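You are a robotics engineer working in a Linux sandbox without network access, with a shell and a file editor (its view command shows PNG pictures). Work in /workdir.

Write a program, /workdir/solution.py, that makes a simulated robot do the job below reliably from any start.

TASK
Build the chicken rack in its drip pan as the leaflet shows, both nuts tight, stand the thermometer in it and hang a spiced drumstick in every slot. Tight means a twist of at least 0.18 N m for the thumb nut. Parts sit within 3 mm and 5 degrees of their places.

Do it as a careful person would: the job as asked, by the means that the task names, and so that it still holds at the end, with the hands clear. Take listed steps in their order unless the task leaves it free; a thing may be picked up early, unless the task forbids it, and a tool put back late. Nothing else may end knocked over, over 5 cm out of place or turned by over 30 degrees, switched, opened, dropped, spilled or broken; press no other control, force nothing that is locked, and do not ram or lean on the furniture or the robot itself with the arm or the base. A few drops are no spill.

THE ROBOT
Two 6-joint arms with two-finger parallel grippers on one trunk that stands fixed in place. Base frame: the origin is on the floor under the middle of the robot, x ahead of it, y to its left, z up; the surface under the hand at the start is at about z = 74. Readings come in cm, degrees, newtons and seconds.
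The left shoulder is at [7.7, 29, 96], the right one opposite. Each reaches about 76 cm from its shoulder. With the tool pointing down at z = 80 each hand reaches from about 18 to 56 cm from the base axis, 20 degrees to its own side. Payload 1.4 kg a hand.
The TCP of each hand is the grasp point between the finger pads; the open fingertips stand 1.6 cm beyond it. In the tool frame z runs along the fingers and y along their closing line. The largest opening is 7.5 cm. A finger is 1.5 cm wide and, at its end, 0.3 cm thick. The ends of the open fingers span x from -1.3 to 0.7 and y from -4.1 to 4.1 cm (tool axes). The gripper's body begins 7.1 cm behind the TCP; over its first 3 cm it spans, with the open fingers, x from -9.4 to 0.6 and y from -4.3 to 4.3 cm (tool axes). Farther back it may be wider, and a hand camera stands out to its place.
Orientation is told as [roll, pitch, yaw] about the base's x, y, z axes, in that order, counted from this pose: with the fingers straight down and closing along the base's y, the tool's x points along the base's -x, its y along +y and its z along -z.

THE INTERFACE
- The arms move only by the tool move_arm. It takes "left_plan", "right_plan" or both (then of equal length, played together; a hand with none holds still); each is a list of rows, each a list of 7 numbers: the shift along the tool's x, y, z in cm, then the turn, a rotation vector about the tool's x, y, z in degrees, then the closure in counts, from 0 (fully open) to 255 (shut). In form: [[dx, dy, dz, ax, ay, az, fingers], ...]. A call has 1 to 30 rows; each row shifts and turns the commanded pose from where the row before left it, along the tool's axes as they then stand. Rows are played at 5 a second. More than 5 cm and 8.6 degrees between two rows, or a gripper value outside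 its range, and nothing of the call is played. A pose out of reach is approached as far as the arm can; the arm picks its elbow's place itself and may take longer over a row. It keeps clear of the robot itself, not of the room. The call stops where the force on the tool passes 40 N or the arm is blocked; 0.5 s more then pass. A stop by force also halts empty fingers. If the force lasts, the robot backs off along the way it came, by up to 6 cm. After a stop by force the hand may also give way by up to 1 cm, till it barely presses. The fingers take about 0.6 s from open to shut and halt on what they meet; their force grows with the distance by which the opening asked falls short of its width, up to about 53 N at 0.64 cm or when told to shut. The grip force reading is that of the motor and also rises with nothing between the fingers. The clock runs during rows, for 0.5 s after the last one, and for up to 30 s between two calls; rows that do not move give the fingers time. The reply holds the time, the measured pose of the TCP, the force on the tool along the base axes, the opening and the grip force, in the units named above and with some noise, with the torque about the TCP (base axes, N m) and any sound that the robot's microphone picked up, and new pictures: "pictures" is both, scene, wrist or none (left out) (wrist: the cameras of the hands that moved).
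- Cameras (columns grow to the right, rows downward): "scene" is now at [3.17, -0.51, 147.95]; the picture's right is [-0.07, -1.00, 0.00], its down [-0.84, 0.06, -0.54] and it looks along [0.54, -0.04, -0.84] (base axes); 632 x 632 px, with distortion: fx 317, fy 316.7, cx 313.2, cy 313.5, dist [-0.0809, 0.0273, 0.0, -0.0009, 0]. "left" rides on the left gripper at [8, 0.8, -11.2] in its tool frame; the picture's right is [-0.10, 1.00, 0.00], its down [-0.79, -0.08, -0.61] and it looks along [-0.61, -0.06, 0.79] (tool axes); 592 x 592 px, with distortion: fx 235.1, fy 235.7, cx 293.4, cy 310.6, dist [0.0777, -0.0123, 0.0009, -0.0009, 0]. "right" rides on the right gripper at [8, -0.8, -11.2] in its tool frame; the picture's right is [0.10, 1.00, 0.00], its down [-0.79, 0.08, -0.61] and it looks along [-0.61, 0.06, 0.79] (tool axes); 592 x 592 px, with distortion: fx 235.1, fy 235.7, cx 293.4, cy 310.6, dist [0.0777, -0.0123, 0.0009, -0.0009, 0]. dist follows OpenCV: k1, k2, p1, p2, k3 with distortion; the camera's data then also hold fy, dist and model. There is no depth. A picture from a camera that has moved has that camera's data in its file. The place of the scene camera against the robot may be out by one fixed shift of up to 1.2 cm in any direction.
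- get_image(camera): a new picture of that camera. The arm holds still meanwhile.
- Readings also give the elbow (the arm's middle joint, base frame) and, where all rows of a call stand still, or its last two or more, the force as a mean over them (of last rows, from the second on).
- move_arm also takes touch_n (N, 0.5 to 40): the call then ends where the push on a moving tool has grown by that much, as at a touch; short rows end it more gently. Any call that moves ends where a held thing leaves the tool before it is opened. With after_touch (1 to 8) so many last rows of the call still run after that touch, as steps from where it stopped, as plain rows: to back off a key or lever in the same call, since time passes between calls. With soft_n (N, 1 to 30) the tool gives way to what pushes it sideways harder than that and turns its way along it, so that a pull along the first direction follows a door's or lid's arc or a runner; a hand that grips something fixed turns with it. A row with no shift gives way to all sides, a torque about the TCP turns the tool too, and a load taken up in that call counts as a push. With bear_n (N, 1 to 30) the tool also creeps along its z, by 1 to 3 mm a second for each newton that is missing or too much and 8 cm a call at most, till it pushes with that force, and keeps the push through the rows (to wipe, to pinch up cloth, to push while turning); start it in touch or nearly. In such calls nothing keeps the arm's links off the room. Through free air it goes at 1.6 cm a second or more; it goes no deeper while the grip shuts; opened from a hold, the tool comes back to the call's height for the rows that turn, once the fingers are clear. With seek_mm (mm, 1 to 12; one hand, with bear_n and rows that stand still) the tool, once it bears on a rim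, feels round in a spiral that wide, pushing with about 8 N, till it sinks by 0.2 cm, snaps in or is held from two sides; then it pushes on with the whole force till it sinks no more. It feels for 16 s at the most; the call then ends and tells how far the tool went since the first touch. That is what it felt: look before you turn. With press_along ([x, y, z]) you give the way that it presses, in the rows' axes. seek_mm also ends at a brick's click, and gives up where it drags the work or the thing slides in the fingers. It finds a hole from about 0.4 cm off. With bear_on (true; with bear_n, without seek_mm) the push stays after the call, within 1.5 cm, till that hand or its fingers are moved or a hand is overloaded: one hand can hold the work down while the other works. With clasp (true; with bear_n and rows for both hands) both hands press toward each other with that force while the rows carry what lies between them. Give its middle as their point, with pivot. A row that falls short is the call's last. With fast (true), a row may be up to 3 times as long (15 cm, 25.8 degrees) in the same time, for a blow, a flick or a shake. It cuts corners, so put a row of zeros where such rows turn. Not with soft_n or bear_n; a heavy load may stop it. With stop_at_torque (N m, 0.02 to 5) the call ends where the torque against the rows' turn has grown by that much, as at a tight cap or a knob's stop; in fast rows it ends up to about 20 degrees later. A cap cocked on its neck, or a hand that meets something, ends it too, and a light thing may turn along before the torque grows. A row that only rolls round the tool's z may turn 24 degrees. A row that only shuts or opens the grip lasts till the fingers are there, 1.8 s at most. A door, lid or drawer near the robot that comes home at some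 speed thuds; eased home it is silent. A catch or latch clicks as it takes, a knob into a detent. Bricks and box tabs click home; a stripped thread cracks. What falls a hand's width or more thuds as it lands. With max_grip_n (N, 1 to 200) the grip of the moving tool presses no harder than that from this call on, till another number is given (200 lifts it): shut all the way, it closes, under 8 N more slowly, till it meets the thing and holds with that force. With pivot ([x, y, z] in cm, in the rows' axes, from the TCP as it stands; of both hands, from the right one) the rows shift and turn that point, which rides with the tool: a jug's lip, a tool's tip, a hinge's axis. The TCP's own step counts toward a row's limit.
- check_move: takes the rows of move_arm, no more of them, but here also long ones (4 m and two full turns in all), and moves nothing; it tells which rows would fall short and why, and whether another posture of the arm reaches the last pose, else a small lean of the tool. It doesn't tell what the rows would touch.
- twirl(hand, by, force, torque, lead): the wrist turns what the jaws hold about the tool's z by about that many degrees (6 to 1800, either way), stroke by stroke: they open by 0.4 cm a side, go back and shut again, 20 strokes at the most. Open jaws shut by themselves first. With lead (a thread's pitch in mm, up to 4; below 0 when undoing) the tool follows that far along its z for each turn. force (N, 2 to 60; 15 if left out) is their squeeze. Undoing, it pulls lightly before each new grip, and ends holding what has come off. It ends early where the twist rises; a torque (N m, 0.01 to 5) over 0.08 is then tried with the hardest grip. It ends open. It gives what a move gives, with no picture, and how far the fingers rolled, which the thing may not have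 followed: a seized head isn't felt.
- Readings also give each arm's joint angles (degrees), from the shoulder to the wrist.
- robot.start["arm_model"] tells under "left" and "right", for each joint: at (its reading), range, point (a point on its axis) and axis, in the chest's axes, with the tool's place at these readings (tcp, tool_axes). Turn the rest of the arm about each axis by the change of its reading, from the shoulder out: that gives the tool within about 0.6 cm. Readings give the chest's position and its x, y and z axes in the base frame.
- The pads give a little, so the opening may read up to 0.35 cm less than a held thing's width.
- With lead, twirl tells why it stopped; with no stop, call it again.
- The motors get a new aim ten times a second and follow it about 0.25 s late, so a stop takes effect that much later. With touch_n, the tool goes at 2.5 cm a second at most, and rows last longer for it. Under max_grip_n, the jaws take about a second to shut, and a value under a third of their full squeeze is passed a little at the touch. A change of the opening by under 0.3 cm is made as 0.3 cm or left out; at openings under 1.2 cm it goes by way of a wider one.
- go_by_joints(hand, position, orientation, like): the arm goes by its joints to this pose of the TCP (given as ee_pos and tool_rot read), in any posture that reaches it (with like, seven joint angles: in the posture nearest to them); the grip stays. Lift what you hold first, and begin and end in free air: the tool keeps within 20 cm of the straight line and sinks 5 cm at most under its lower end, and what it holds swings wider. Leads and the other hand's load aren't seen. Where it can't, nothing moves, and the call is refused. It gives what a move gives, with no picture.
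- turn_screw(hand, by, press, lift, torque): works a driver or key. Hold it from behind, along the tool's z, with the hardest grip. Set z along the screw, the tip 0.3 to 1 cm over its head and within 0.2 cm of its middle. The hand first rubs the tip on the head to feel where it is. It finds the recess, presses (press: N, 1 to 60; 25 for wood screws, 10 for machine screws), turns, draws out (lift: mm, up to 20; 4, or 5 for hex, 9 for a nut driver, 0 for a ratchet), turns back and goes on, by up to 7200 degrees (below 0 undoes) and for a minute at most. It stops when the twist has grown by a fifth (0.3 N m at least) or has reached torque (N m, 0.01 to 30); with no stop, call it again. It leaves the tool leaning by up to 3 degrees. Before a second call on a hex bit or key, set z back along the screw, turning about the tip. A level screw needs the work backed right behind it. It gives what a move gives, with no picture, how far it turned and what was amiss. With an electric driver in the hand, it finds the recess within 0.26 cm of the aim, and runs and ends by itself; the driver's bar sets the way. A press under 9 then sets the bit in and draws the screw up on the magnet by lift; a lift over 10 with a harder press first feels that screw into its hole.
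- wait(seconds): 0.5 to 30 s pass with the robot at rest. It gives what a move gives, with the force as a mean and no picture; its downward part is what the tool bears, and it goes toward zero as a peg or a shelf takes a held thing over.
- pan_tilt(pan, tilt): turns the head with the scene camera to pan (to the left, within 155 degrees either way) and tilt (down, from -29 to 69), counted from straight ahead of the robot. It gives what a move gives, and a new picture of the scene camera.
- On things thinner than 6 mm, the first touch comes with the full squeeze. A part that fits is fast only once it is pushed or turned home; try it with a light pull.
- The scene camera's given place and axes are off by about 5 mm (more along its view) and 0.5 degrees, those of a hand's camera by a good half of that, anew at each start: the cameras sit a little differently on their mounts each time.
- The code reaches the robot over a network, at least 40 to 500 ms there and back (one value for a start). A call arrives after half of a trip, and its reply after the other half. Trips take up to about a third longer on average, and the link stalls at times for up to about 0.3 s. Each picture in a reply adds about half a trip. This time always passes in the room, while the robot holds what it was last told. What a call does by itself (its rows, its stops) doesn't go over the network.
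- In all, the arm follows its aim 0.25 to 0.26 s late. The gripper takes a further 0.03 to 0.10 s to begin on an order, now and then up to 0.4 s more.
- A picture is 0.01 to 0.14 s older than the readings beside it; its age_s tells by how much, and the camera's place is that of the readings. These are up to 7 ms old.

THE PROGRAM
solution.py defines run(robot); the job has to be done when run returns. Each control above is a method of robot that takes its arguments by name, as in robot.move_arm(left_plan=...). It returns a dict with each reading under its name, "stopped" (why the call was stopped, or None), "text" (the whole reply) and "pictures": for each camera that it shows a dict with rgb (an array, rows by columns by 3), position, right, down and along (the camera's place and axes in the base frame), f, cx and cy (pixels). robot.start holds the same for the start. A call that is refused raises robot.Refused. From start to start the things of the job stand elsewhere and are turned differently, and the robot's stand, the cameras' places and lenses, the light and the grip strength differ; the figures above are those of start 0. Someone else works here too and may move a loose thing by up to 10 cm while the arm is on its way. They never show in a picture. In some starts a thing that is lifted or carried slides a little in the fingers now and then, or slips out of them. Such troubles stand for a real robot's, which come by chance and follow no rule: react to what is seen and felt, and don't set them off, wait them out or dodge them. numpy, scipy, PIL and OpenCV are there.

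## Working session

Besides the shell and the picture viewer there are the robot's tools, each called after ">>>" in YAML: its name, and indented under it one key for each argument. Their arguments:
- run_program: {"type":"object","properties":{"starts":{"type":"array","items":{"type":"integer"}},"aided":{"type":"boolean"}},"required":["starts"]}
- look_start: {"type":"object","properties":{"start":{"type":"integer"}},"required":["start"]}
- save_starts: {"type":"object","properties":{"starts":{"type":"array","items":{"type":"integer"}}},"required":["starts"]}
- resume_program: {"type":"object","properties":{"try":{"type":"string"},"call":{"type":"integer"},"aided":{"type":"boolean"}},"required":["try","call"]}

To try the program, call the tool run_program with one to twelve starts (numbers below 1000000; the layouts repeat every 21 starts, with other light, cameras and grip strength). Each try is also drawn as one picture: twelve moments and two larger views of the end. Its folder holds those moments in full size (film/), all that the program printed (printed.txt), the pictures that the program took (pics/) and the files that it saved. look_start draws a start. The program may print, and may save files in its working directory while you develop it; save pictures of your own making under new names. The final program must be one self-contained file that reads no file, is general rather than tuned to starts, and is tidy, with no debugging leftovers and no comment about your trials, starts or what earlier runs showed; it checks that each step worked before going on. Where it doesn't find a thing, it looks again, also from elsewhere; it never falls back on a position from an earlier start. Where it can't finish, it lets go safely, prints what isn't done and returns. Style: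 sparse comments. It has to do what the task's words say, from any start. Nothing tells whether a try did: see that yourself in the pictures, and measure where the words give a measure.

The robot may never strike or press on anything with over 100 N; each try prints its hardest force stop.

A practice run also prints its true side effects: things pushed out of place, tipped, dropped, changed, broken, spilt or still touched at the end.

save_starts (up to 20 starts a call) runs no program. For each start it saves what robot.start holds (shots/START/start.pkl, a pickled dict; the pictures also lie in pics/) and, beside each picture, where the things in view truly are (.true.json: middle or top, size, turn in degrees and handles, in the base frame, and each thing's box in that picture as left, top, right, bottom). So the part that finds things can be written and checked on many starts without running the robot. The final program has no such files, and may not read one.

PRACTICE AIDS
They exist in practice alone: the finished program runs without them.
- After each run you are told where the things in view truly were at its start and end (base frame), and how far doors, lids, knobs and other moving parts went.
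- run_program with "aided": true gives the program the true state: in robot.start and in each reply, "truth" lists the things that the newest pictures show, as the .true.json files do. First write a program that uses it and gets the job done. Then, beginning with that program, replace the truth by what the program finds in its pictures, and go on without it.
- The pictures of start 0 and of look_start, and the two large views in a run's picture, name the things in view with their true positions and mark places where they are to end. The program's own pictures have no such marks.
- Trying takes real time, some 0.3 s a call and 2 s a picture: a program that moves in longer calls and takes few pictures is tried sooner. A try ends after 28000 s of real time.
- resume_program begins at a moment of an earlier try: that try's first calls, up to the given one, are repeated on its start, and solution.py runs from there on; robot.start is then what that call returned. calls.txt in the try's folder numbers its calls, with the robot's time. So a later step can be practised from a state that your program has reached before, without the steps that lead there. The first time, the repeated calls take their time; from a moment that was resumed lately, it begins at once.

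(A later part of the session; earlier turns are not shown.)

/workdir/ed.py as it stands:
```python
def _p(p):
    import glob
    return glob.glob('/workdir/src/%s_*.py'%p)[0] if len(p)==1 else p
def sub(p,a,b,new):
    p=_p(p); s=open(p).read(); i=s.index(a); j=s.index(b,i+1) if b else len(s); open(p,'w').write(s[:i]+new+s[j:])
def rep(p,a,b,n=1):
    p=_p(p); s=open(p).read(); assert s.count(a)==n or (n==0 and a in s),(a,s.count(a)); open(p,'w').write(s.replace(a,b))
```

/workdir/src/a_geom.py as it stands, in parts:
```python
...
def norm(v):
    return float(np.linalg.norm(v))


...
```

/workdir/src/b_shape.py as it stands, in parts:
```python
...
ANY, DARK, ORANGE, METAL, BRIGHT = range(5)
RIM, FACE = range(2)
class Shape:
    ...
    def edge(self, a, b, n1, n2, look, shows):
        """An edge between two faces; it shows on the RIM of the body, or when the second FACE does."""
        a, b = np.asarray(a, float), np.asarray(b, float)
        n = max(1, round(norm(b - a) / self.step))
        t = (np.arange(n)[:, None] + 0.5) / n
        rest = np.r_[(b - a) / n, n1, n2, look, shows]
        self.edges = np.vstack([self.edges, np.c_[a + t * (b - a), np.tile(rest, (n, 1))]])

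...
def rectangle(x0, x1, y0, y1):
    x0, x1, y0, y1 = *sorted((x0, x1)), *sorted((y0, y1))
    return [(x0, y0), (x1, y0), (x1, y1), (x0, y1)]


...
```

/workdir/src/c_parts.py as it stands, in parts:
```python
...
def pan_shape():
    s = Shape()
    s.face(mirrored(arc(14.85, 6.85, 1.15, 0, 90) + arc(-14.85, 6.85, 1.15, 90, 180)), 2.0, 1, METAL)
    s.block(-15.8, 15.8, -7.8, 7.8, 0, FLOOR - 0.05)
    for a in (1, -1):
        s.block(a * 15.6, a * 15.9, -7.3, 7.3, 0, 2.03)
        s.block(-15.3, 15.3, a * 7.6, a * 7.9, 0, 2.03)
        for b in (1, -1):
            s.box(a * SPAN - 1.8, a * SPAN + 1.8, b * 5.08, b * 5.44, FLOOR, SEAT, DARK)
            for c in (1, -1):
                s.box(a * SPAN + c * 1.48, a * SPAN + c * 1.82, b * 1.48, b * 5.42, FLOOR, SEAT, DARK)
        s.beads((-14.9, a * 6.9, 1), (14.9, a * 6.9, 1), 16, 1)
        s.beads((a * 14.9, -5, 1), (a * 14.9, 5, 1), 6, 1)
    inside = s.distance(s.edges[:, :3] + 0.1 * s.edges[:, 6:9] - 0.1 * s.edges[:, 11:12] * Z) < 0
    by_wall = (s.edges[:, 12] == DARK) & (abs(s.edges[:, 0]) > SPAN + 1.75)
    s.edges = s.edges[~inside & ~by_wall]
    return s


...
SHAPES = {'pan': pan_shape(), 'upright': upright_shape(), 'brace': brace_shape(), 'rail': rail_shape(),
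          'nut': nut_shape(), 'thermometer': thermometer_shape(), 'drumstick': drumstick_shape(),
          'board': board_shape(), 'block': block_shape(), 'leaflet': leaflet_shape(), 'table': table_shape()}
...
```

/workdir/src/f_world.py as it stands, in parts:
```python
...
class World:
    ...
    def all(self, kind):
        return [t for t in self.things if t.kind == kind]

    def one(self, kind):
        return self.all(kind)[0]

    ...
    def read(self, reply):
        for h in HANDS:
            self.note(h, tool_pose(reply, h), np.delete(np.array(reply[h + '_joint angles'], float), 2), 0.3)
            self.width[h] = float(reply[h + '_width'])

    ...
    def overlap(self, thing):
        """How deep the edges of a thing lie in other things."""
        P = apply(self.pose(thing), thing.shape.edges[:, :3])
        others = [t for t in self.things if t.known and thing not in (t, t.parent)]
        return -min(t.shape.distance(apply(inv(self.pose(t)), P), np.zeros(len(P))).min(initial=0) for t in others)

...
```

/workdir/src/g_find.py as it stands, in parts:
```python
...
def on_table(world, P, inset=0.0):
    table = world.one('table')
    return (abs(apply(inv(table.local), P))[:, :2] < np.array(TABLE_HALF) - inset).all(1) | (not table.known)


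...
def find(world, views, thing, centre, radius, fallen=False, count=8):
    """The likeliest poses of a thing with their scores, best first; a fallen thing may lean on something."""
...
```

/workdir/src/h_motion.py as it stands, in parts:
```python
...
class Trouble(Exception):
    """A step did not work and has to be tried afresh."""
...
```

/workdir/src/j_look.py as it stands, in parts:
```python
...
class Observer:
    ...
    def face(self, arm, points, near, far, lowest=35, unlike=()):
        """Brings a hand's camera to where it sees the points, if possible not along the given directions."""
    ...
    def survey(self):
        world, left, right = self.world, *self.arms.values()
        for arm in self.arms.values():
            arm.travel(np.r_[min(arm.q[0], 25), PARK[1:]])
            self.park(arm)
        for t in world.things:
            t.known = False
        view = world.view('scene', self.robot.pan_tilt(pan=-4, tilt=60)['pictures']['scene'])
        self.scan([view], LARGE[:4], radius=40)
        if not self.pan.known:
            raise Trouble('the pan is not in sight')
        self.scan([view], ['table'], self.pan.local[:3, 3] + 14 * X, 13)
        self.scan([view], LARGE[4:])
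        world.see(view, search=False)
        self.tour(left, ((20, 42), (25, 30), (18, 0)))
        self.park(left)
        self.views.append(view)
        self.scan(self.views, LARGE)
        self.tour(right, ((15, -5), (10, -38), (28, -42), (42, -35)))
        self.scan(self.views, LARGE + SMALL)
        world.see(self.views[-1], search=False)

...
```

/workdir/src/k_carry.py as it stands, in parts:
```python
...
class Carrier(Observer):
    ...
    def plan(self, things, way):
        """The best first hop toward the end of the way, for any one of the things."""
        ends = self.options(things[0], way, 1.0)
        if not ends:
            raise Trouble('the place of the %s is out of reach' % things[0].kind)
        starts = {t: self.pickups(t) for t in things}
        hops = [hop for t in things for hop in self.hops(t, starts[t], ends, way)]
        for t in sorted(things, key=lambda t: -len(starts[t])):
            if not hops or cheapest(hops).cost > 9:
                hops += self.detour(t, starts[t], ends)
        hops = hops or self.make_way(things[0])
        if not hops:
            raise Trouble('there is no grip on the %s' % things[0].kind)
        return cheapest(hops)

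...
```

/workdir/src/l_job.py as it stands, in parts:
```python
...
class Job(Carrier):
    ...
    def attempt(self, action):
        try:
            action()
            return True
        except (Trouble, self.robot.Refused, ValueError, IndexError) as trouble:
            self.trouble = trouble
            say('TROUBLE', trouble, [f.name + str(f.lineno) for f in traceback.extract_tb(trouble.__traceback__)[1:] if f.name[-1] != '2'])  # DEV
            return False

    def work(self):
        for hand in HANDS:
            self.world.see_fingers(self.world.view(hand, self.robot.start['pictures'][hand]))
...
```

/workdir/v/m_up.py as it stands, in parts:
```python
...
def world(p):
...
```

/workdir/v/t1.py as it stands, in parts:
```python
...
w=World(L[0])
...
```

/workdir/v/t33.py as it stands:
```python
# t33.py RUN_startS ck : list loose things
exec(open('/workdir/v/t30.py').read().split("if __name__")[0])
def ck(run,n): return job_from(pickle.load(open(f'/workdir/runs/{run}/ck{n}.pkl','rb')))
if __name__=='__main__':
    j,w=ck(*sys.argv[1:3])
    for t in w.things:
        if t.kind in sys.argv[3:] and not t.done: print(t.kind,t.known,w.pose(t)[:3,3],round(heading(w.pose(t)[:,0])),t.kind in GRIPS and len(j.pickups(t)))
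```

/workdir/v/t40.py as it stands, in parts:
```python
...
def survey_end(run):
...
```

View /workdir/v/a.png

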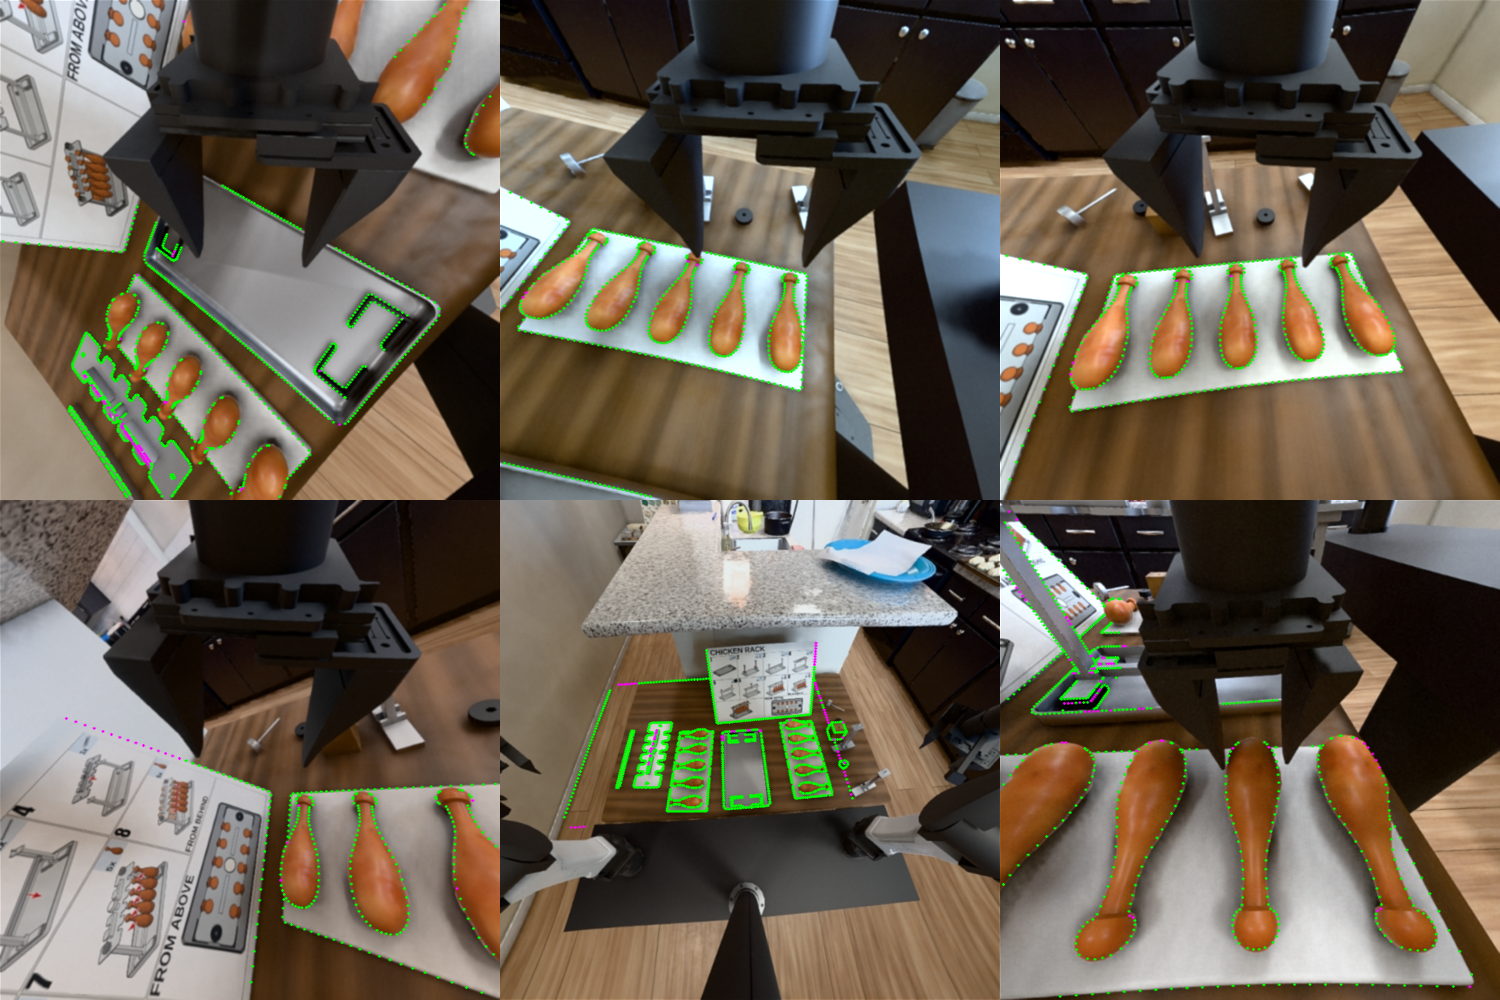

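```bash
cd /workdir; cat src/g_find.py; sed -n '/^def table_shape/,/return s/p' src/c_parts.py; for d in runs/03[345]_*; do echo $(basename $d) $(grep -h -m2 "find pan\|find table" $d/dbg.txt | awk '{ if ($3=="pan") print $5; else print $5,$6,$7}'); done
```

```text
# ---------------------------------------------------------------- finding things

# For each kind: its colour, the turn after which it looks the same, and the ways in which it can lie.
KINDS = {
    'table': (None, 0, [pose()]),
    'leaflet': ('grey', 60, [pose()]),
    'board': ('laden', 180, [pose()]),
    'drumstick': ('orange', 360, [pose(1.9 * Z, Rx(96))]),
    'pan': ('grey', 180, [pose()]),
    'rail': ('grey', 180, [pose()]),
    'brace': ('grey', 180, [pose(0.6 * Z)]),
    'upright': ('grey', 180, [pose()] + [T for a in (1, -1) for T in (pose(1.4 * Z, Ry(91.3 * a)), pose(5.1 * Z, Rx(102 * a)))]),
    'block': ('pine', 90, [pose()]),
    'thermometer': ('grey', 360, [pose(1.8 * Z, Rx(90)), pose(1.1 * Z, Rx(77)), pose(4.15 * Z, Rx(180))]),
    'nut': ('black', 0, [pose(), pose(1.8 * Z, Rx(180))] + [pose(1.46 * Z, Rz(a) @ Rx(90)) for a in range(0, 360, 45)]),
}
ALIKE = {'grey': ('grey', 'laden', 'orange', 'black'), 'black': ('black', 'grey'), 'orange': ('orange',),
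         'laden': ('laden',), 'pine': ('laden', 'orange', 'grey')}


class Template:
    """Points on, just inside and just outside the outline of a shape in one picture."""

    def __init__(self, shape, T, view, C, count):
        self.view, self.to_camera, self.middle = view, inv(C), apply(T, shape.middle)
        eye = apply(inv(T), C[:3, 3])
        E = max(shape.outline(eye), shape.outline(eye + 2 * X)[:1], key=len)
        total = np.cumsum(np.linalg.norm(E[:, 3:6], axis=1))
        E = E[np.searchsorted(total, (np.arange(count) + 0.5) / count * total[-1])]
        P = E[:, :3]
        across = unit(np.cross(E[:, 3:6], eye - P))
        across *= np.where((across * E[:, 6:9]).sum(1) < 0, -1, 1)[:, None]
        middles = (P + np.roll(P, count // 3, 0))[::2] / 2
        probes = np.r_[P + 0.6 * across, P - 1.0 * across, P - 0.5 * across, middles]
        on = np.split(shape.hides(eye, 3 * probes - 2 * eye), [count, 2 * count, 3 * count])
        inner = P - np.select(on[1:3], [0.5, 0.3], 0.16)[:, None] * across
        self.inner, self.outer = apply(T, np.r_[inner[~on[0]], middles[on[3]]]), apply(T, probes[:count][~on[0]])
        seen = ~shape.hides(eye, P)
        self.edges = apply(T, P[seen])
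        uv, along, outward = (view.project(apply(inv(C) @ T, P + d)) for d in (0, E[:, 3:6], 0.1 * across))
        normal = unit((along - uv)[:, ::-1] * [1, -1])
        self.weights = field_weights(normal * np.sign((normal * (outward - uv)).sum(1))[:, None], E[:, 9])[seen]

    def trim(self, world, thing):
        """Drops the points that are out of sight; gives the share that is left."""
        P = np.r_[self.inner, self.outer, self.edges]
        seen = self.view.inside(apply(self.to_camera, P))
        seen &= ~world.hidden(self.view.camera, inv(self.to_camera)[:3, 3], np.maximum(P, [-999, -999, TABLE + 0.7]), thing)
        a, b, c = np.split(seen, [len(self.inner), len(P) - len(self.edges)])
        self.inner, self.outer, self.edges, self.weights = self.inner[a], self.outer[b], self.edges[c], self.weights[c]
        return min(a.mean(), b.mean(), c.mean())

    def read(self, image, points, moves):
        """The picture's values at the points, for each shift of the shape, or each shift and turn about its middle."""
        if moves.shape[1] > 3:
            points = (points - self.middle) @ rolled(*moves[:, 3:].T).transpose(0, 2, 1) + self.middle
        return self.view.at(image, self.view.project(apply(self.to_camera, points + moves[:, None, :3]).astype(np.float32)))

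    def contrast(self, image, moves):
        return self.read(image, self.inner, moves).mean(1) - self.read(image, self.outer, moves).mean(1)

    def sharpness(self, blur, moves):
        return (self.read(self.view.edge_field(blur), self.edges, moves) * self.weights).sum(2).mean(1)


def ground(world, P):
    """The height of the table, a board or the pan's floor under each point."""
    height = np.full(len(P), TABLE)
    for t in world.all('board') + world.all('pan'):
        if t.known:
            over = t.shape.distance(apply(inv(world.pose(t)), P) * [1, 1, 0] + 0.15 * Z) < 0
            height[over] = TABLE + (BOARD if t.kind == 'board' else FLOOR)
    return height


def on_table(world, P, inset=0.0):
    table = world.one('table')
    return (abs(apply(inv(table.local), P))[:, :2] < np.array(TABLE_HALF) - inset).all(1) | (not table.known)


def spots(world, centre, radius, step):
    line = np.arange(-radius, radius + 0.1, step)
    P = np.stack(np.meshgrid(line, line, [0]), -1).reshape(-1, 3)
    P = P[np.linalg.norm(P, axis=1) <= radius] + [*centre[:2], TABLE]
    return P[on_table(world, P)]


class Finder:
    """Searches one picture for a thing that lies on the table."""

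    def __init__(self, world, view, thing):
        self.world, self.view, self.thing = world.then(view), view, thing
        self.camera = self.world.camera(view.camera)[0]
        self.colour, self.period, self.rests = KINDS[thing.kind]
        self.step, self.turn = 1.0 if thing.shape.extent > 17 else 0.6, min(20, 90 / thing.shape.extent)
        self.image = self.unexplained() if self.colour else None

    def unexplained(self):
        """The map of the thing's colour, toned down where the robot or another thing accounts for it."""
        world, view = self.world, self.view
        mask = np.zeros(view.rgb.shape[:2], np.uint8)
        bodies = [(t.shape.solids[self.colour == 'black' and t.kind == 'pan':], world.pose(t)) for t in world.things
                  if t.known and t is not self.thing and (t.kind == 'leaflet' or KINDS[t.kind][0] in ALIKE[self.colour])]
        bodies += [(gripper_shape(round(world.width[h], 1)).solids, world.pose(h)) for h in HANDS]
        for solids, T in bodies + [(STAND.solids, pose())]:
            for *_, corners in solids:
                t = np.linspace(0, 1, 9 if np.ptp(corners) > 20 else 1)[:, None, None, None]
                P = apply(inv(self.camera) @ T, (corners + t * (corners[:8, None] - corners)).reshape(-1, 3))
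                P = P[P[:, 2] > 0.5 * abs(P[:, :2]).max(1)]
                if len(P):
                    hull = cv2.convexHull(view.project(P).round().astype(np.int32))
                    cv2.fillConvexPoly(mask, hull, 1)
                    cv2.polylines(mask, [hull], True, 1, 2)
        return np.where(mask, 0.2 * view.colour(self.colour), view.colour(self.colour))

    def guesses(self, grid, fallen, by_edges):
        """Rough poses with their scores."""
        grid, found = grid[self.view.inside(apply(inv(self.camera), grid), -20)], []
        for rest in self.rests[:None if fallen else 1] if len(grid) else ():
            for yaw in np.arange(-self.period / 2, self.period / 2 + 0.1, self.turn):
                T = pose(grid.mean(0), Rz(yaw)) @ rest
                template = Template(self.thing.shape, T, self.view, self.camera, 48)
                moves = grid - grid.mean(0)
                if by_edges:
                    scores = template.sharpness(2.5, moves)
                else:
                    moves = moves[template.read(self.image, template.inner[-2:], moves).max(1) > 0.15]
                    moves = moves[template.read(self.image, template.inner[::7], moves).mean(1) > 0.3]
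                    scores = template.contrast(self.image, moves) + template.sharpness(2.5, moves)
                for _ in range(12 if len(moves) else 0):
                    best = scores.argmax()
                    found.append((scores[best], shifted(T, moves[best])))
                    scores[np.linalg.norm(moves - moves[best], axis=1) < 2] = -1
        return found


def distinct(found, count):
    picked = []
    for score, T in sorted(found, key=lambda f: -f[0]):
        if score > 0 and len(picked) < count and all(norm(gap(T, U) * np.repeat([1, 0.05], 3)) > 2 for _, U in picked):
            picked.append((score, T))
    return picked


def refine(finders, T, spread, rng):
    """The pose near T that fits all the pictures best, with its score."""
    thing, judges = finders[0].thing, []
    for f in finders:
        template = Template(thing.shape, T, f.view, f.camera, 110)
        pixels = f.view.f[0] / norm(f.camera[:3, 3] - T[:3, 3])
        weight = template.trim(f.world, thing) ** 2 * min(1, pixels * thing.shape.extent / 20)
        judges += [(f, template, weight, pixels)] * bool(weight > 0.03)
    best, scores, n = np.zeros((1, 6)), np.zeros(1), 7 * np.count_nonzero(spread) ** 2
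    for scale in (0.8, 0.5, 0.25, 0.1) if judges else ():
        moves, scores = np.r_[best, rng.choice(best, n) + rng.normal(size=(n, 6)) * spread * scale], 0
        for f, template, weight, pixels in judges:
            sharpness = template.sharpness(2.5 if scale * pixels > 2 else 1.2, moves)
            scores += weight * (1.4 * sharpness + 0.6 * (sharpness if f.image is None else template.contrast(f.image, moves)))
        best = moves[np.argsort(-scores)[:1 + n // 64]]
    middle = apply(T, thing.shape.middle)
    return (scores.max() / (sum(judge[2] for judge in judges) + 0.2),
            pose(middle + best[0, :3], rolled(*best[0, 3:])) @ pose(-middle) @ T)


def find(world, views, thing, centre, radius, fallen=False, count=8):
    """The likeliest poses of a thing with their scores, best first; a fallen thing may lean on something."""
    finders = [Finder(world, view, thing) for view in views]
    first, found = finders[0], []
    grid = spots(world, centre, radius, first.step)
    modes = [True] if first.image is None else [False, True] if fallen and radius < 16 else [False]
    guesses = [g for f in finders for by_edges in modes for g in distinct(f.guesses(grid, fallen, by_edges), count)]
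    for _, T in distinct(guesses, 3 * count):
        T = shifted(T, (ground(world, T[None, :3, 3])[0] - TABLE) * Z * bool(MASS.get(thing.kind)))
        score, T = refine(finders, T, np.r_[first.step, first.step, 0, 0, 0, 0.7 * min(first.turn, first.period)], world.rng)
        found.append((score, T))
        for size in (2, 1, 0.5) if fallen else ():
            score, T = refine(finders, T, size * np.repeat([0.8, 6 + first.turn / 3], 3), world.rng)
            sunk = TABLE - (apply(T, thing.shape.balls[:, :3])[:, 2] - thing.shape.balls[:, 3]).min()
            found.append((score - 0.07 - 0.15 * max(sunk - 0.3, 0), T))
    return distinct(found, 3 * count)
def table_shape():
    """The table top, with the counter that overhangs its far side."""
    s = Shape(1.5, 0.3)
    s.face(rectangle(-35, 35, -52, 52), 0, 1, ANY)
    s.edges = s.edges[(abs(s.edges[:, 0]) < 32) | (abs(s.edges[:, 1]) < 49)]
    s.block(-35, 35, -52, 52, -3, 0)
    s.block(9, 60, -80, 80, 38, 45)
    return s
033_start14 0.76(42,-1) 0.30(53,-3) 0.17(53,12) 0.12(53,-10)
033_start18 0.79(37,-1) 0.25(52,-1) 0.17(52,13) 0.11(52,-11)
033_start20 0.80(52,-6) 0.34(63,-3) 0.25(63,-11) 0.22(63,3)
033_start23 0.80(39,-5) 0.22(54,-2) 0.13(55,-14) 0.13(55,-19)
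033_start25 0.72(36,-5) 0.24(48,-8) 0.15(54,-8) 0.06(52,2)
033_start26 0.78(52,-3) 0.32(63,-3) 0.25(64,11) 0.24(63,-10)
033_start3 0.78(44,-10) 0.28(58,-7) 0.23(58,-12) 0.19(58,-21)
033_start31 0.75(57,-2) 0.29(70,-1) 0.24(69,13) 0.20(70,6)
033_start33 0.70(38,-1) 0.21(53,-2) 0.21(53,13) 0.15(53,-7)
033_start40 0.77(39,-2) 0.26(54,-2) 0.17(54,12) 0.14(54,5)
033_start6 0.76(43,-1) 0.27(59,-2) 0.22(58,12) 0.21(58,-8)
033_start9 0.74(54,-6) 0.38(69,-8) 0.25(69,-13) 0.21(69,1)
034_start18 0.78(37,-1) 0.25(52,-1) 0.17(52,13) 0.12(52,-12)
034_start25 0.72(36,-5) 0.26(49,-8) 0.15(54,-8) 0.06(52,2)
034_start43 0.78(52,-3) 0.30(63,-0) 0.27(63,5) 0.24(63,-7)
034_start44 0.77(38,-6) 0.23(52,-3) 0.16(41,-3) 0.16(58,-3)
034_start45 0.76(45,-11) 0.35(60,-8) 0.28(59,-13) 0.23(59,-22)
034_start46 0.72(35,-5) 0.28(47,-7) 0.19(46,-11) 0.19(52,-7)
034_start47 0.75(53,-3) 0.40(64,-3) 0.29(64,-8) 0.27(64,-15)
034_start51 0.78(55,-6) 0.37(70,-7) 0.27(70,-13) 0.26(70,9)
034_start52 0.77(57,-3) 0.33(69,-3) 0.26(70,11) 0.25(69,4)
034_start54 0.74(38,-1) 0.25(52,-2) 0.18(52,13) 0.12(52,-8)
034_start6 0.76(43,-1) 0.26(59,-2) 0.22(58,12) 0.21(59,-9)
034_start61 0.74(38,-2) 0.20(54,-1) 0.17(54,12) 0.16(53,5)
035_start63 0.78(49,-4) 0.29(63,-1) 0.21(63,4) 0.21(63,-7)
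035_start65 0.81(40,-6) 0.29(55,-3) 0.21(60,-3) 0.19(56,-20)
035_start66 0.75(46,-11) 0.31(60,-8) 0.28(60,-13) 0.25(60,-23)
035_start67 0.72(37,-6) 0.29(50,-8) 0.20(57,-8) 0.19(37,-8)
035_start68 0.77(52,-2) 0.29(63,-2) 0.24(64,11) 0.22(63,-10)
035_start69 0.68(44,-2) 0.29(59,-2) 0.28(59,-7) 0.27(59,11)
035_start72 0.76(54,-5) 0.36(69,-8) 0.25(69,9) 0.24(69,1)
035_start73 0.73(57,-3) 0.31(69,-4) 0.26(69,-11) 0.25(69,4)
035_start75 0.75(38,-3) 0.23(51,-4) 0.18(52,10) 0.13(51,-9)
035_start77 0.75(42,-2) 0.30(53,-3) 0.15(52,10) 0.14(53,4)
035_start81 0.74(37,-1) 0.19(53,12) 0.19(52,-2) 0.17(53,-6)
035_start83 0.79(52,-5) 0.36(63,-3) 0.27(63,-10) 0.24(63,4)
```

```bash
cd /workdir; cat v/t40.py v/t42.py; cat src/e_vision.py
```

```text
# survey_end(run) -> j,w,views (scene + right-hand survey views)
exec(open('/workdir/v/t33.py').read().split("if __name__=='__main__'")[0])
def survey_end(run):
    n=min(int(os.path.basename(f)[2:-4]) for f in glob.glob(f'/workdir/runs/{run}/ck*.pkl'))
    j,w=ck(run,n); V=[]
    for name,kw,r in load_log(run,lambda k:k<=n):
        for c,p in (r.get('pictures') or {}).items():
            if name=='start' or p['n']>n: continue
            v=View(c,p)
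            v.readings=r['world'][2] if 'world' in r else ({h:np.delete(np.array(r[h+'_joint angles'],float),2) for h in HANDS},dict(w.side),dict(w.width),w.head)
            V.append(v)
    return j,w,V
if __name__=='__main__':
    ims=[]
    for run in sys.argv[1:]:
        j,w,V=survey_end(run); b=w.one('block'); P=j.on_top(32,-39)
        for v in V[-4:]:
            p=w.then(v); uv=v.project(apply(inv(p.camera(v.camera)[0]),P))
            ims.append(overlay(p,v,370,(*uv,110),w.things))
    sheet(ims,4)
exec(open('/workdir/v/t40.py').read().split("if __name__=='__main__':\n")[0])
kinds=sys.argv[1].split(',')
for run in sum([sorted(glob.glob('/workdir/runs/'+a)) for a in sys.argv[2:]],[]):
    run=os.path.basename(run); j,w,V=survey_end(run); V=[V[0]]+V[-4:]; out=[]
    for k in ('block','thermometer','nut'):
        for t in w.all(k): t.known=False
    for k in kinds:
        t0=time.time(); f=find(w,V,w.one(k),(55,0),65,count=6+len(w.all(k))); g=[]
        for s,T in f:
            if all(norm(T[:3,3]-U[:3,3])>4 for _,U in g): g.append((s,T))
        out.append(' '.join('%.2f(%.1f,%.1f,%.0f)'%(s,*(T[:3,3]-j.on_top(0,0))[:2],heading(T[:,0])) for s,T in g[:len(w.all(k))+1]))
    print(run,*out,flush=True); del V

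# ---------------------------------------------------------------- pictures

def camera_pose(picture):
    u, _, vt = np.linalg.svd(np.c_[picture['right'], picture['down'], picture['along']])
    return pose(picture['position'], u @ vt)


def ramp(v, low, high):
    return np.clip((v - low) / (high - low), 0, 1)


class View:
    def __init__(self, camera, picture):
        self.camera = camera
        self.told = camera_pose(picture)
        self.f = np.array([picture['f'], picture.get('fy', picture['f'])])
        self.centre = np.array([picture['cx'], picture['cy']])
        self.dist = np.asarray(picture.get('dist', np.zeros(5)), float)
        rgb = np.asarray(picture['rgb'], np.float32)
        self.size = np.array(rgb.shape[1::-1])
        few = rgb[::4, ::4].reshape(-1, 3)
        pale = few[few.min(1) >= np.percentile(few.min(1), 88)]
        white = np.median(pale, axis=0) + 1
        self.rgb = cv2.GaussianBlur(rgb * (white.mean() / white) * min(200 / white.mean(), 1.8), (0, 0), 0.7)
        self.maps = {}
        self.readings = None

    def project(self, P):
        """From the camera's frame to pixels."""
        k1, k2, p1, p2 = self.dist[:4]
        z = np.maximum(P[..., 2], 0.5)
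        x, y = np.clip(P[..., 0] / z, -1.6, 1.6), np.clip(P[..., 1] / z, -1.6, 1.6)
        r = x * x + y * y
        g = 1 + r * (k1 + r * k2) + 2 * (p1 * y + p2 * x)
        return np.stack([x * g + p2 * r, y * g + p1 * r], -1) * self.f + self.centre

    def slope(self, P):
        """Pixels, and how they follow each point's shift."""
        uv = self.project(P)
        return uv, np.stack([self.project(P + 1e-3 * e) - uv for e in (X, Y, Z)], -1) * 1e3

    def inside(self, P, margin=3):
        uv = self.project(P)
        return (P[..., 2] > 2) & (uv >= margin).all(-1) & (uv < self.size - 1 - margin).all(-1)

    def at(self, image, uv):
        ij = np.clip((uv + 0.5).astype(int), 0, self.size - 1)
        return image[ij[..., 1], ij[..., 0]]

    def colour(self, name):
        """How far each pixel has that colour, from 0 to 1."""
        if name not in self.maps:
            r, g, b = np.log(self.rgb + 12).transpose(2, 0, 1)
            light = self.rgb.mean(2)
            warmth, yellow = r - b, cv2.GaussianBlur(self.rgb @ np.float32([-0.3, 1.3, -1]), (0, 0), 1)
            wood = np.dstack([warmth, yellow, np.ones_like(g)]) * ((warmth > 0.3) & (r - g < 0.42))[..., None]
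            around = cv2.GaussianBlur(wood[::4, ::4] + np.float32([6e-4, 2e-2, 1e-3]), (0, 0), 9)
            around = cv2.resize(around[..., :2] / around[..., 2:], tuple(self.size))
            plain = ramp(warmth / around[..., 0], 0.72, 0.35)
            self.maps.update(grey=plain * ramp(light, 35, 70), black=plain * ramp(light, 140, 70),
                             orange=ramp(r - g, 0.33, 0.45) * ramp(self.rgb[..., 0], 85, 130),
                             pine=ramp(yellow / np.maximum(around[..., 1], 14), 1.1, 1.7))
            self.maps['laden'] = np.maximum(ramp(self.rgb[..., 0], 90, 135), self.maps['orange'])
        return self.maps[name]

    def edge_field(self, blur):
        """Per pixel: the doubled direction of edges, and the ways in which light and redness grow."""
        if 'edges' not in self.maps:
            def soft(image, floor):
                g = np.dstack([cv2.Sobel(image, -1, 1, 0), cv2.Sobel(image, -1, 0, 1)]) / 8
                size = np.hypot(g[..., 0], g[..., 1])
                return g / (cv2.dilate(size, np.ones((3, 3))) + floor)[..., None]
            logs = np.log(self.rgb + 20)
            light = soft(logs @ np.float32([0.2, 0.3, 0.5]), 0.06)
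            red = soft(cv2.GaussianBlur(logs[..., 0] - logs[..., 1], (0, 0), 0.8), 0.04)
            x, y = light[..., 0], light[..., 1]
            self.maps['edges'] = np.dstack([x * x - y * y, 2 * x * y, light * np.hypot(x, y)[..., None], red])
        if blur not in self.maps:
            self.maps[blur] = cv2.GaussianBlur(self.maps['edges'], (0, 0), blur) * max(1.0, 0.9 * blur)
        return self.maps[blur]

    def find_edges(self, uv, normal, look, reach):
        """The likeliest edge along each outward normal: its offset in pixels, and how clear it is."""
        far = math.ceil(reach.max()) + 1.5
        s = np.arange(-far, far + 0.1, 0.5)
        line = uv[:, None] + s[:, None] * normal[:, None]
        along = (normal[:, ::-1] * [1.3, -1.3])[:, None]
        profile = sum(cv2.remap(self.rgb, (line + k * along).astype(np.float32), None, cv2.INTER_LINEAR,
                                borderMode=cv2.BORDER_REPLICATE) for k in (-1, 0, 1)) / 3
        step = profile[:, 2:] - profile[:, :-2]
        logs = np.log(profile + 12)
        ratio = logs[:, 2:] - logs[:, :-2]
        size, level = np.linalg.norm(step, axis=2) / 1.73, profile[:, 1:-1].mean(2)
        lighter, paler, look, s = step.sum(2) > 0, ratio[..., 1] - ratio[..., 0], look[:, None], s[2:-2]
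        suits = np.select([look == DARK, look == BRIGHT, look == ORANGE, look == METAL],
                          [lighter * (0.15 + 0.85 * ramp(level - 2 * size, 110, 50)), ~lighter,
                           np.maximum(ramp(paler, 0.005, 0.04), 0.4 * ~lighter * ramp(paler, -0.035, -0.015)),
                           0.25 + 0.75 * ramp(ratio[..., 0] - ratio[..., 2], -0.03, 0.03)], 1.0)
        clear = (suits * size / (level + 60))[:, 1:-1] / 0.03
        peak = (size[:, 1:-1] >= size[:, 2:]) & (size[:, 1:-1] > size[:, :-2]) & (abs(s) <= reach[:, None])
        score = peak * clear ** 2 / (1 + clear) ** 1.5 * np.exp(-(s / reach[:, None]) ** 2)
        i, rows = score.argmax(1), np.arange(len(uv))
        a, b, c = size[rows, i], size[rows, i + 1], size[rows, i + 2]
        offset = s[i] + 0.25 * np.clip((a - c) / (a - 2 * b + c - 1e-6), -1, 1)
        return offset, peak[rows, i] * ramp(clear[rows, i], 0.25, 1.2)


def field_weights(normal, look):
    """What to multiply the edge field with, for edges of that look and outward normal."""
    x, y = normal.T
    light = np.select([look == DARK, look == BRIGHT, look == METAL], [0.7, -0.7, -0.3])[:, None]
    red = -0.65 * (look == ORANGE)[:, None]
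    return np.c_[np.c_[x * x - y * y, 2 * x * y] * (1 - abs(light) - abs(red)), normal * light, normal * red]
```

```bash
cd /workdir; cat > v/t51.py <<'E'
exec(open('/workdir/v/t40.py').read().split("if __name__=='__main__':\n")[0])
s=SHAPES['table']; E0=s.edges.copy(); print(E0[0],E0.shape)
for run in sum([sorted(glob.glob('/workdir/runs/'+a)) for a in sys.argv[1:]],[]):
    run=os.path.basename(run); j,w,V=survey_end(run); out=[]; t=w.one('table'); t.known=False
    for mode in (0,1):
        E=E0.copy()
        if mode: E[abs(E[:,1])>51,12]=DARK; E=E[E[:,0]<15]
        t.shape.edges=E
        f=find(w,V[:1],t,j.pan.local[:3,3]+14*X,13,count=7); g=[]
        for s,T in f:
            if all(norm(T[:3,3]-U[:3,3])>3 for _,U in g): g.append((s,T))
        out.append(' '.join('%.2f(%.1f,%.1f)'%(s,*(T[:3,3]-j.pan.local[:3,3])[:2]) for s,T in g[:2])+' |')
    print(run,*out,flush=True); del V
E
v/py v/t51.py '035*' 034_start61 033_start33
```

```text
[-31.28 -52.     0.     1.49   0.     0.     0.    -1.     0.     0.     0.     1.     0.     1.  ] (216, 14)
035_start63 0.32(14.0,2.5) 0.26(14.1,-1.7) | 0.40(14.8,2.5) 0.31(14.8,9.7) |
035_start65 0.29(14.8,2.9) 0.18(20.3,2.8) | 0.28(20.5,2.8) 0.22(15.5,2.8) |
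035_start66 0.33(14.1,2.9) 0.24(14.0,11.9) | 0.41(14.0,3.0) 0.32(14.1,12.3) |
035_start67 0.28(12.2,-2.5) 0.18(17.2,-2.5) | 0.26(21.6,-2.5) 0.17(16.4,-2.7) |
035_start68 0.36(11.0,-0.1) 0.26(11.1,-4.0) | 0.44(11.2,-0.2) 0.33(11.1,6.7) |
035_start69 0.34(15.4,-0.8) 0.28(15.5,13.4) | 0.43(15.6,-1.0) 0.34(15.5,5.6) |
035_start72 0.36(14.6,-2.3) 0.26(14.7,-8.0) | 0.44(15.4,-2.3) 0.34(15.5,6.7) |
035_start73 0.37(12.5,-0.1) 0.26(12.5,13.1) | 0.43(12.4,0.2) 0.39(13.3,14.4) |
035_start75 0.26(14.7,-0.8) 0.20(14.3,14.1) | 0.27(21.7,-1.0) 0.23(14.7,-0.9) |
035_start77 0.28(10.5,-1.3) 0.18(10.8,13.4) | 0.27(16.4,-1.4) 0.23(10.7,-1.4) |
035_start81 0.24(16.2,-0.8) 0.20(16.1,13.3) | 0.23(23.9,-0.8) 0.20(16.7,-0.8) |
035_start83 0.36(11.2,2.5) 0.28(11.2,-3.4) | 0.43(11.0,2.4) 0.33(11.1,9.2) |
034_start61 0.24(14.9,0.2) 0.17(14.6,14.4) | 0.21(20.9,0.2) 0.09(17.7,6.5) |
033_start33 0.25(14.8,-0.5) 0.21(14.6,13.8) | 0.25(21.8,-0.6) 0.22(16.5,-0.6) |
```

```bash
cd /workdir; sed -i 's/for mode in (0,1)/for mode in (1,)/; s/; E=E\[E\[:,0\]<15\]//; s/t.known=False$/t.known=False; w.x[w.slots["head"]]=0/; s/g\[:2\]/g[:3]/' v/t51.py; v/py v/t51.py '035*' 034_start61 033_start33 033_start23 033_start40 034_start43; grep -n "def face" -A12 src/b_shape.py;  grep -n "def edge\|def line" -A8 src/b_shape.py
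```

```text
[-31.28 -52.     0.     1.49   0.     0.     0.    -1.     0.     0.     0.     1.     0.     1.  ] (216, 14)
035_start63 0.28(14.2,3.5) 0.21(14.2,8.6) 0.19(14.2,-2.5) |
035_start65 0.28(16.2,2.7) 0.20(16.4,-1.1) 0.19(21.0,2.8) |
035_start66 0.33(14.4,2.8) 0.26(14.5,12.1) 0.25(14.5,-3.0) |
035_start67 0.28(13.1,-2.5) 0.20(20.3,-2.6) 0.20(16.5,-2.4) |
035_start68 0.28(11.4,-0.7) 0.22(11.6,5.8) 0.19(11.4,-7.6) |
035_start69 0.32(15.2,0.1) 0.26(15.2,6.3) 0.25(15.1,-5.4) |
035_start72 0.37(14.9,-2.6) 0.26(14.8,6.0) 0.23(14.8,-8.1) |
035_start73 0.33(13.0,0.9) 0.26(12.7,7.0) 0.24(12.4,-5.2) |
035_start75 0.23(12.5,-1.1) 0.17(1.9,-1.1) 0.14(22.8,-0.8) |
035_start77 0.32(10.5,-1.6) 0.20(10.5,13.4) 0.15(10.6,5.5) |
035_start81 0.22(15.8,-0.6) 0.19(15.9,13.6) 0.15(16.1,5.6) |
035_start83 0.37(11.1,2.5) 0.25(11.2,9.0) 0.23(11.2,-5.4) |
034_start61 0.21(15.2,1.1) 0.16(15.2,7.1) 0.11(15.2,-8.5) |
033_start33 0.23(14.9,-0.2) 0.16(14.8,6.6) 0.12(14.9,-6.4) |
033_start23 0.22(15.7,3.2) 0.15(3.4,3.1) 0.13(15.4,9.9) |
033_start40 0.26(15.9,0.5) 0.14(14.9,7.1) 0.10(15.1,-3.2) |
034_start43 0.32(10.5,2.5) 0.29(10.5,8.6) 0.25(10.4,-1.6) |
40:    def face(self, outline, z, up, look, shows=FACE):
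41-        """A level face whose outline runs anticlockwise."""
42-        P = np.c_[np.asarray(outline, float), np.full(len(outline), z)]
43-        for a, b in zip(P, np.roll(P, -1, 0)):
44-            self.edge(a, b, unit(np.cross(b - a, Z)), up * Z, look, shows)
45-
46-    def corners(self, outline, z0, z1, look):
47-        P = np.c_[np.asarray(outline, float), np.zeros(len(outline))]
48-        N = unit(np.cross(np.roll(P, -1, 0) - P, Z))
49-        for i, p in enumerate(P):
50-            self.edge(p + z0 * Z, p + z1 * Z, N[i - 1], N[i], look, RIM)
51-
52-    def block(self, x0, x1, y0, y1, z0, z1):
32:    def edge(self, a, b, n1, n2, look, shows):
33-        """An edge between two faces; it shows on the RIM of the body, or when the second FACE does."""
34-        a, b = np.asarray(a, float), np.asarray(b, float)
35-        n = max(1, round(norm(b - a) / self.step))
36-        t = (np.arange(n)[:, None] + 0.5) / n
37-        rest = np.r_[(b - a) / n, n1, n2, look, shows]
38-        self.edges = np.vstack([self.edges, np.c_[a + t * (b - a), np.tile(rest, (n, 1))]])
39-
40-    def face(self, outline, z, up, look, shows=FACE):
```

```bash
cd /workdir; cat > /tmp/e1.py <<'E'
exec(open('ed.py').read())
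rep('c',"""    s.face(rectangle(-35, 35, -52, 52), 0, 1, ANY)
    s.edges = s.edges[(abs(s.edges[:, 0]) < 32) | (abs(s.edges[:, 1]) < 49)]
""","""    for a in (1, -1):
        s.edge((35 * a, -49, 0), (35 * a, 49, 0), a * X, Z, ANY, FACE)
        s.edge((-32, 52 * a, 0), (32, 52 * a, 0), a * Y, Z, DARK, FACE)
""")
rep('j',"+ 14 * X, 13)","+ 13.5 * X, 5.5)")
rep('g',"return P[on_table(world, P)]","return P[on_table(world, P, (0, -5))]")
rep('j',"""                return False
        return True

    def overlook""","""                return False
        return world.overlap(thing) < 0.6

    def overlook""")
rep('k',"""        if not hops:
            raise Trouble('there is no grip""","""        if not hops:
            things[0].lost = True
            raise Trouble('there is no grip""")
E
python /tmp/e1.py; grep -B1 -A0 "TROUBLE" runs/035_start67/dbg.txt | cut -c1-330 | grep -v '^--'; grep "DETOUR drum" runs/035_start67/dbg.txt; grep -h "TEXT.*out of reach" runs/03[345]*/dbg.txt | sed 's/^ *[0-9]* //; s/[0-9.]\+/N/g' | sort | uniq -c | sort -rn | cut -c1-330 | head; grep -n "STAND" -B1 -A6 src/c_parts.py | head -40
```

```text
 737 TEXT ["left hand out of reach, approached as far as the arm can: row 25 (row 25: the arm would meet the robot's body; short by 0.9 cm and 1.0 degrees)"]
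 737 TROUBLE the left arm fell short ['hang_drumstick2582', 'bring2127', 'take2040', 'travel1536', 'follow1527', 'play1483']
 912 TEXT ["left hand out of reach, approached as far as the arm can: row 1 (row 1: the arm would meet the robot's body; short by 0.5 cm and 1.0 degrees)"]
 912 TROUBLE the left arm fell short ['hang_drumstick2582', 'bring2127', 'take2045', 'glide1547', 'follow1527', 'play1483']
 923 TEXT ["right hand out of reach, approached as far as the arm can: row 3 (row 3: the arm would meet the robot's body; short by 0.5 cm and 0.0 degrees)"]
 923 TROUBLE the right arm fell short ['hang_drumstick2582', 'bring2127', 'take2042', 'glide1547', 'follow1527', 'play1483']
 943 TEXT ["right hand out of reach, approached as far as the arm can: row 2 (row 2: the arm would meet the robot's body; short by 0.4 cm and 0.0 degrees)"]
 943 TROUBLE the right arm fell short ['hang_drumstick2582', 'bring2127', 'take2045', 'glide1547', 'follow1527', 'play1483']
 965 TEXT ["left hand out of reach, approached as far as the arm can: row 1 (row 1: the arm would meet the robot's body; short by 0.4 cm and 0.0 degrees)"]
 965 TROUBLE the left arm fell short ['hang_drumstick2582', 'bring2127', 'take2045', 'glide1547', 'follow1527', 'play1483']
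 974 TEXT ["right hand out of reach, approached as far as the arm can: row 11 (row 11: the arm would meet the robot's body; short by 1.3 cm and 2.0 degrees)"]
 974 TROUBLE the right arm fell short ['hang_drumstick2582', 'bring2127', 'take2040', 'travel1536', 'follow1527', 'play1483']
 980 TEXT ["right hand out of reach, approached as far as the arm can: row 3 (row 3: the arm would meet the robot's body; short by 0.6 cm and 0.0 degrees)"]
 980 TROUBLE the right arm fell short ['hang_drumstick2582', 'bring2127', 'take2042', 'glide1547', 'follow1527', 'play1483']
 987 TEXT ["right hand out of reach, approached as far as the arm can: row 3 (row 3: the arm would meet the robot's body; short by 0.6 cm and 0.0 degrees)"]
 987 TROUBLE the right arm fell short ['hang_drumstick2582', 'bring2127', 'take2042', 'glide1547', 'follow1527', 'play1483']
 682 DETOUR drumstick 7s right w 2.25 3.9 at [ 50. -32.  77.] q [  3.  47.  89.  45.  90. -84.] to [ 37. -31.  77.] q [  7.  26. 126.  29.  90. -68.] cost 0.9 0.8 4.7
 730 DETOUR drumstick 2s left w 2.25 3.9 at [ 22. -30.  77.] q [ 74.  68.  54.  20.  77. -13.] to [ 25. -29.  77.] q [73. 65. 60. 15. 87. -1.] cost 1.3 1.1 5.0
 737 DETOUR drumstick 2s left w 1.25 2.9 at [ 22. -28.  77.] q [71. 66. 58. 21. 67. -8.] to [ 31. -29.  77.] q [68. 69. 53. 18. 93. 24.] cost 2.0 1.5 8.3
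 894 DETOUR drumstick 2s left w 2.25 3.9 at [21. 19. 77.] q [ 43.  16. 144.  30.  81. -51.] to [42. 18. 77.] q [ 26.  36. 110.  35.  89. -85.] cost 3.4 0.9 6.9
 914 DETOUR drumstick 3s right w 1.25 2.9 at [21. 17. 77.] q [ 71.  57.  67.  44.  73. -13.] to [26. 15. 77.] q [68. 53. 75. 37. 88. -2.] cost 1.1 0.7 6.4
 923 DETOUR drumstick 3s right w 1.25 2.9 at [21. 17. 77.] q [69. 45. 94. 12. 70. -9.] to [27. 17. 77.] q [69. 47. 90. 11. 93.  8.] cost 1.4 1.0 6.7
 943 DETOUR drumstick 2s left w 2.25 3.9 at [21. 19. 77.] q [ 43.  16. 144.  30.  81. -51.] to [41. 11. 77.] q [24. 45. 94. 43. 89. 48.] cost 4.4 0.9 8.4
 967 DETOUR drumstick 3s right w 1.25 2.9 at [21. 17. 77.] q [ 69.  42. 105.  -3.  68.  -6.] to [31. 15. 77.] q [ 62.  43. 103.  -5.  86.  -3.] cost 2.2 1.4 8.1
 974 DETOUR drumstick 2s right w 1.25 2.9 at [21. 17. 77.] q [ 72.  68.  45.  62.  75. -14.] to [27. 16. 77.] q [63. 61. 60. 48. 80. 18.] cost 2.4 1.7 8.5
 980 DETOUR drumstick 2s right w 1.25 2.9 at [21. 17. 77.] q [ 70.  50.  82.  28.  71. -11.] to [31. 16. 77.] q [ 65.  57.  68.  36. 103.  35.] cost 2.3 1.7 8.5
     15 TEXT ["right hand out of reach, approached as far as the arm can: row N (row N: the arm would meet the robot's body; short by N cm and N degrees)"]
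     14 TEXT ["left hand out of reach, approached as far as the arm can: row N (row N: the arm would meet the robot's body; short by N cm and N degrees)"]
      1 TEXT ['left hand out of reach, approached as far as the arm can: row N (row N: the arm would meet the other arm; short by N cm and N degrees)']
174-          'board': board_shape(), 'block': block_shape(), 'leaflet': leaflet_shape(), 'table': table_shape()}
175:STAND = stand_shape()
176-
```

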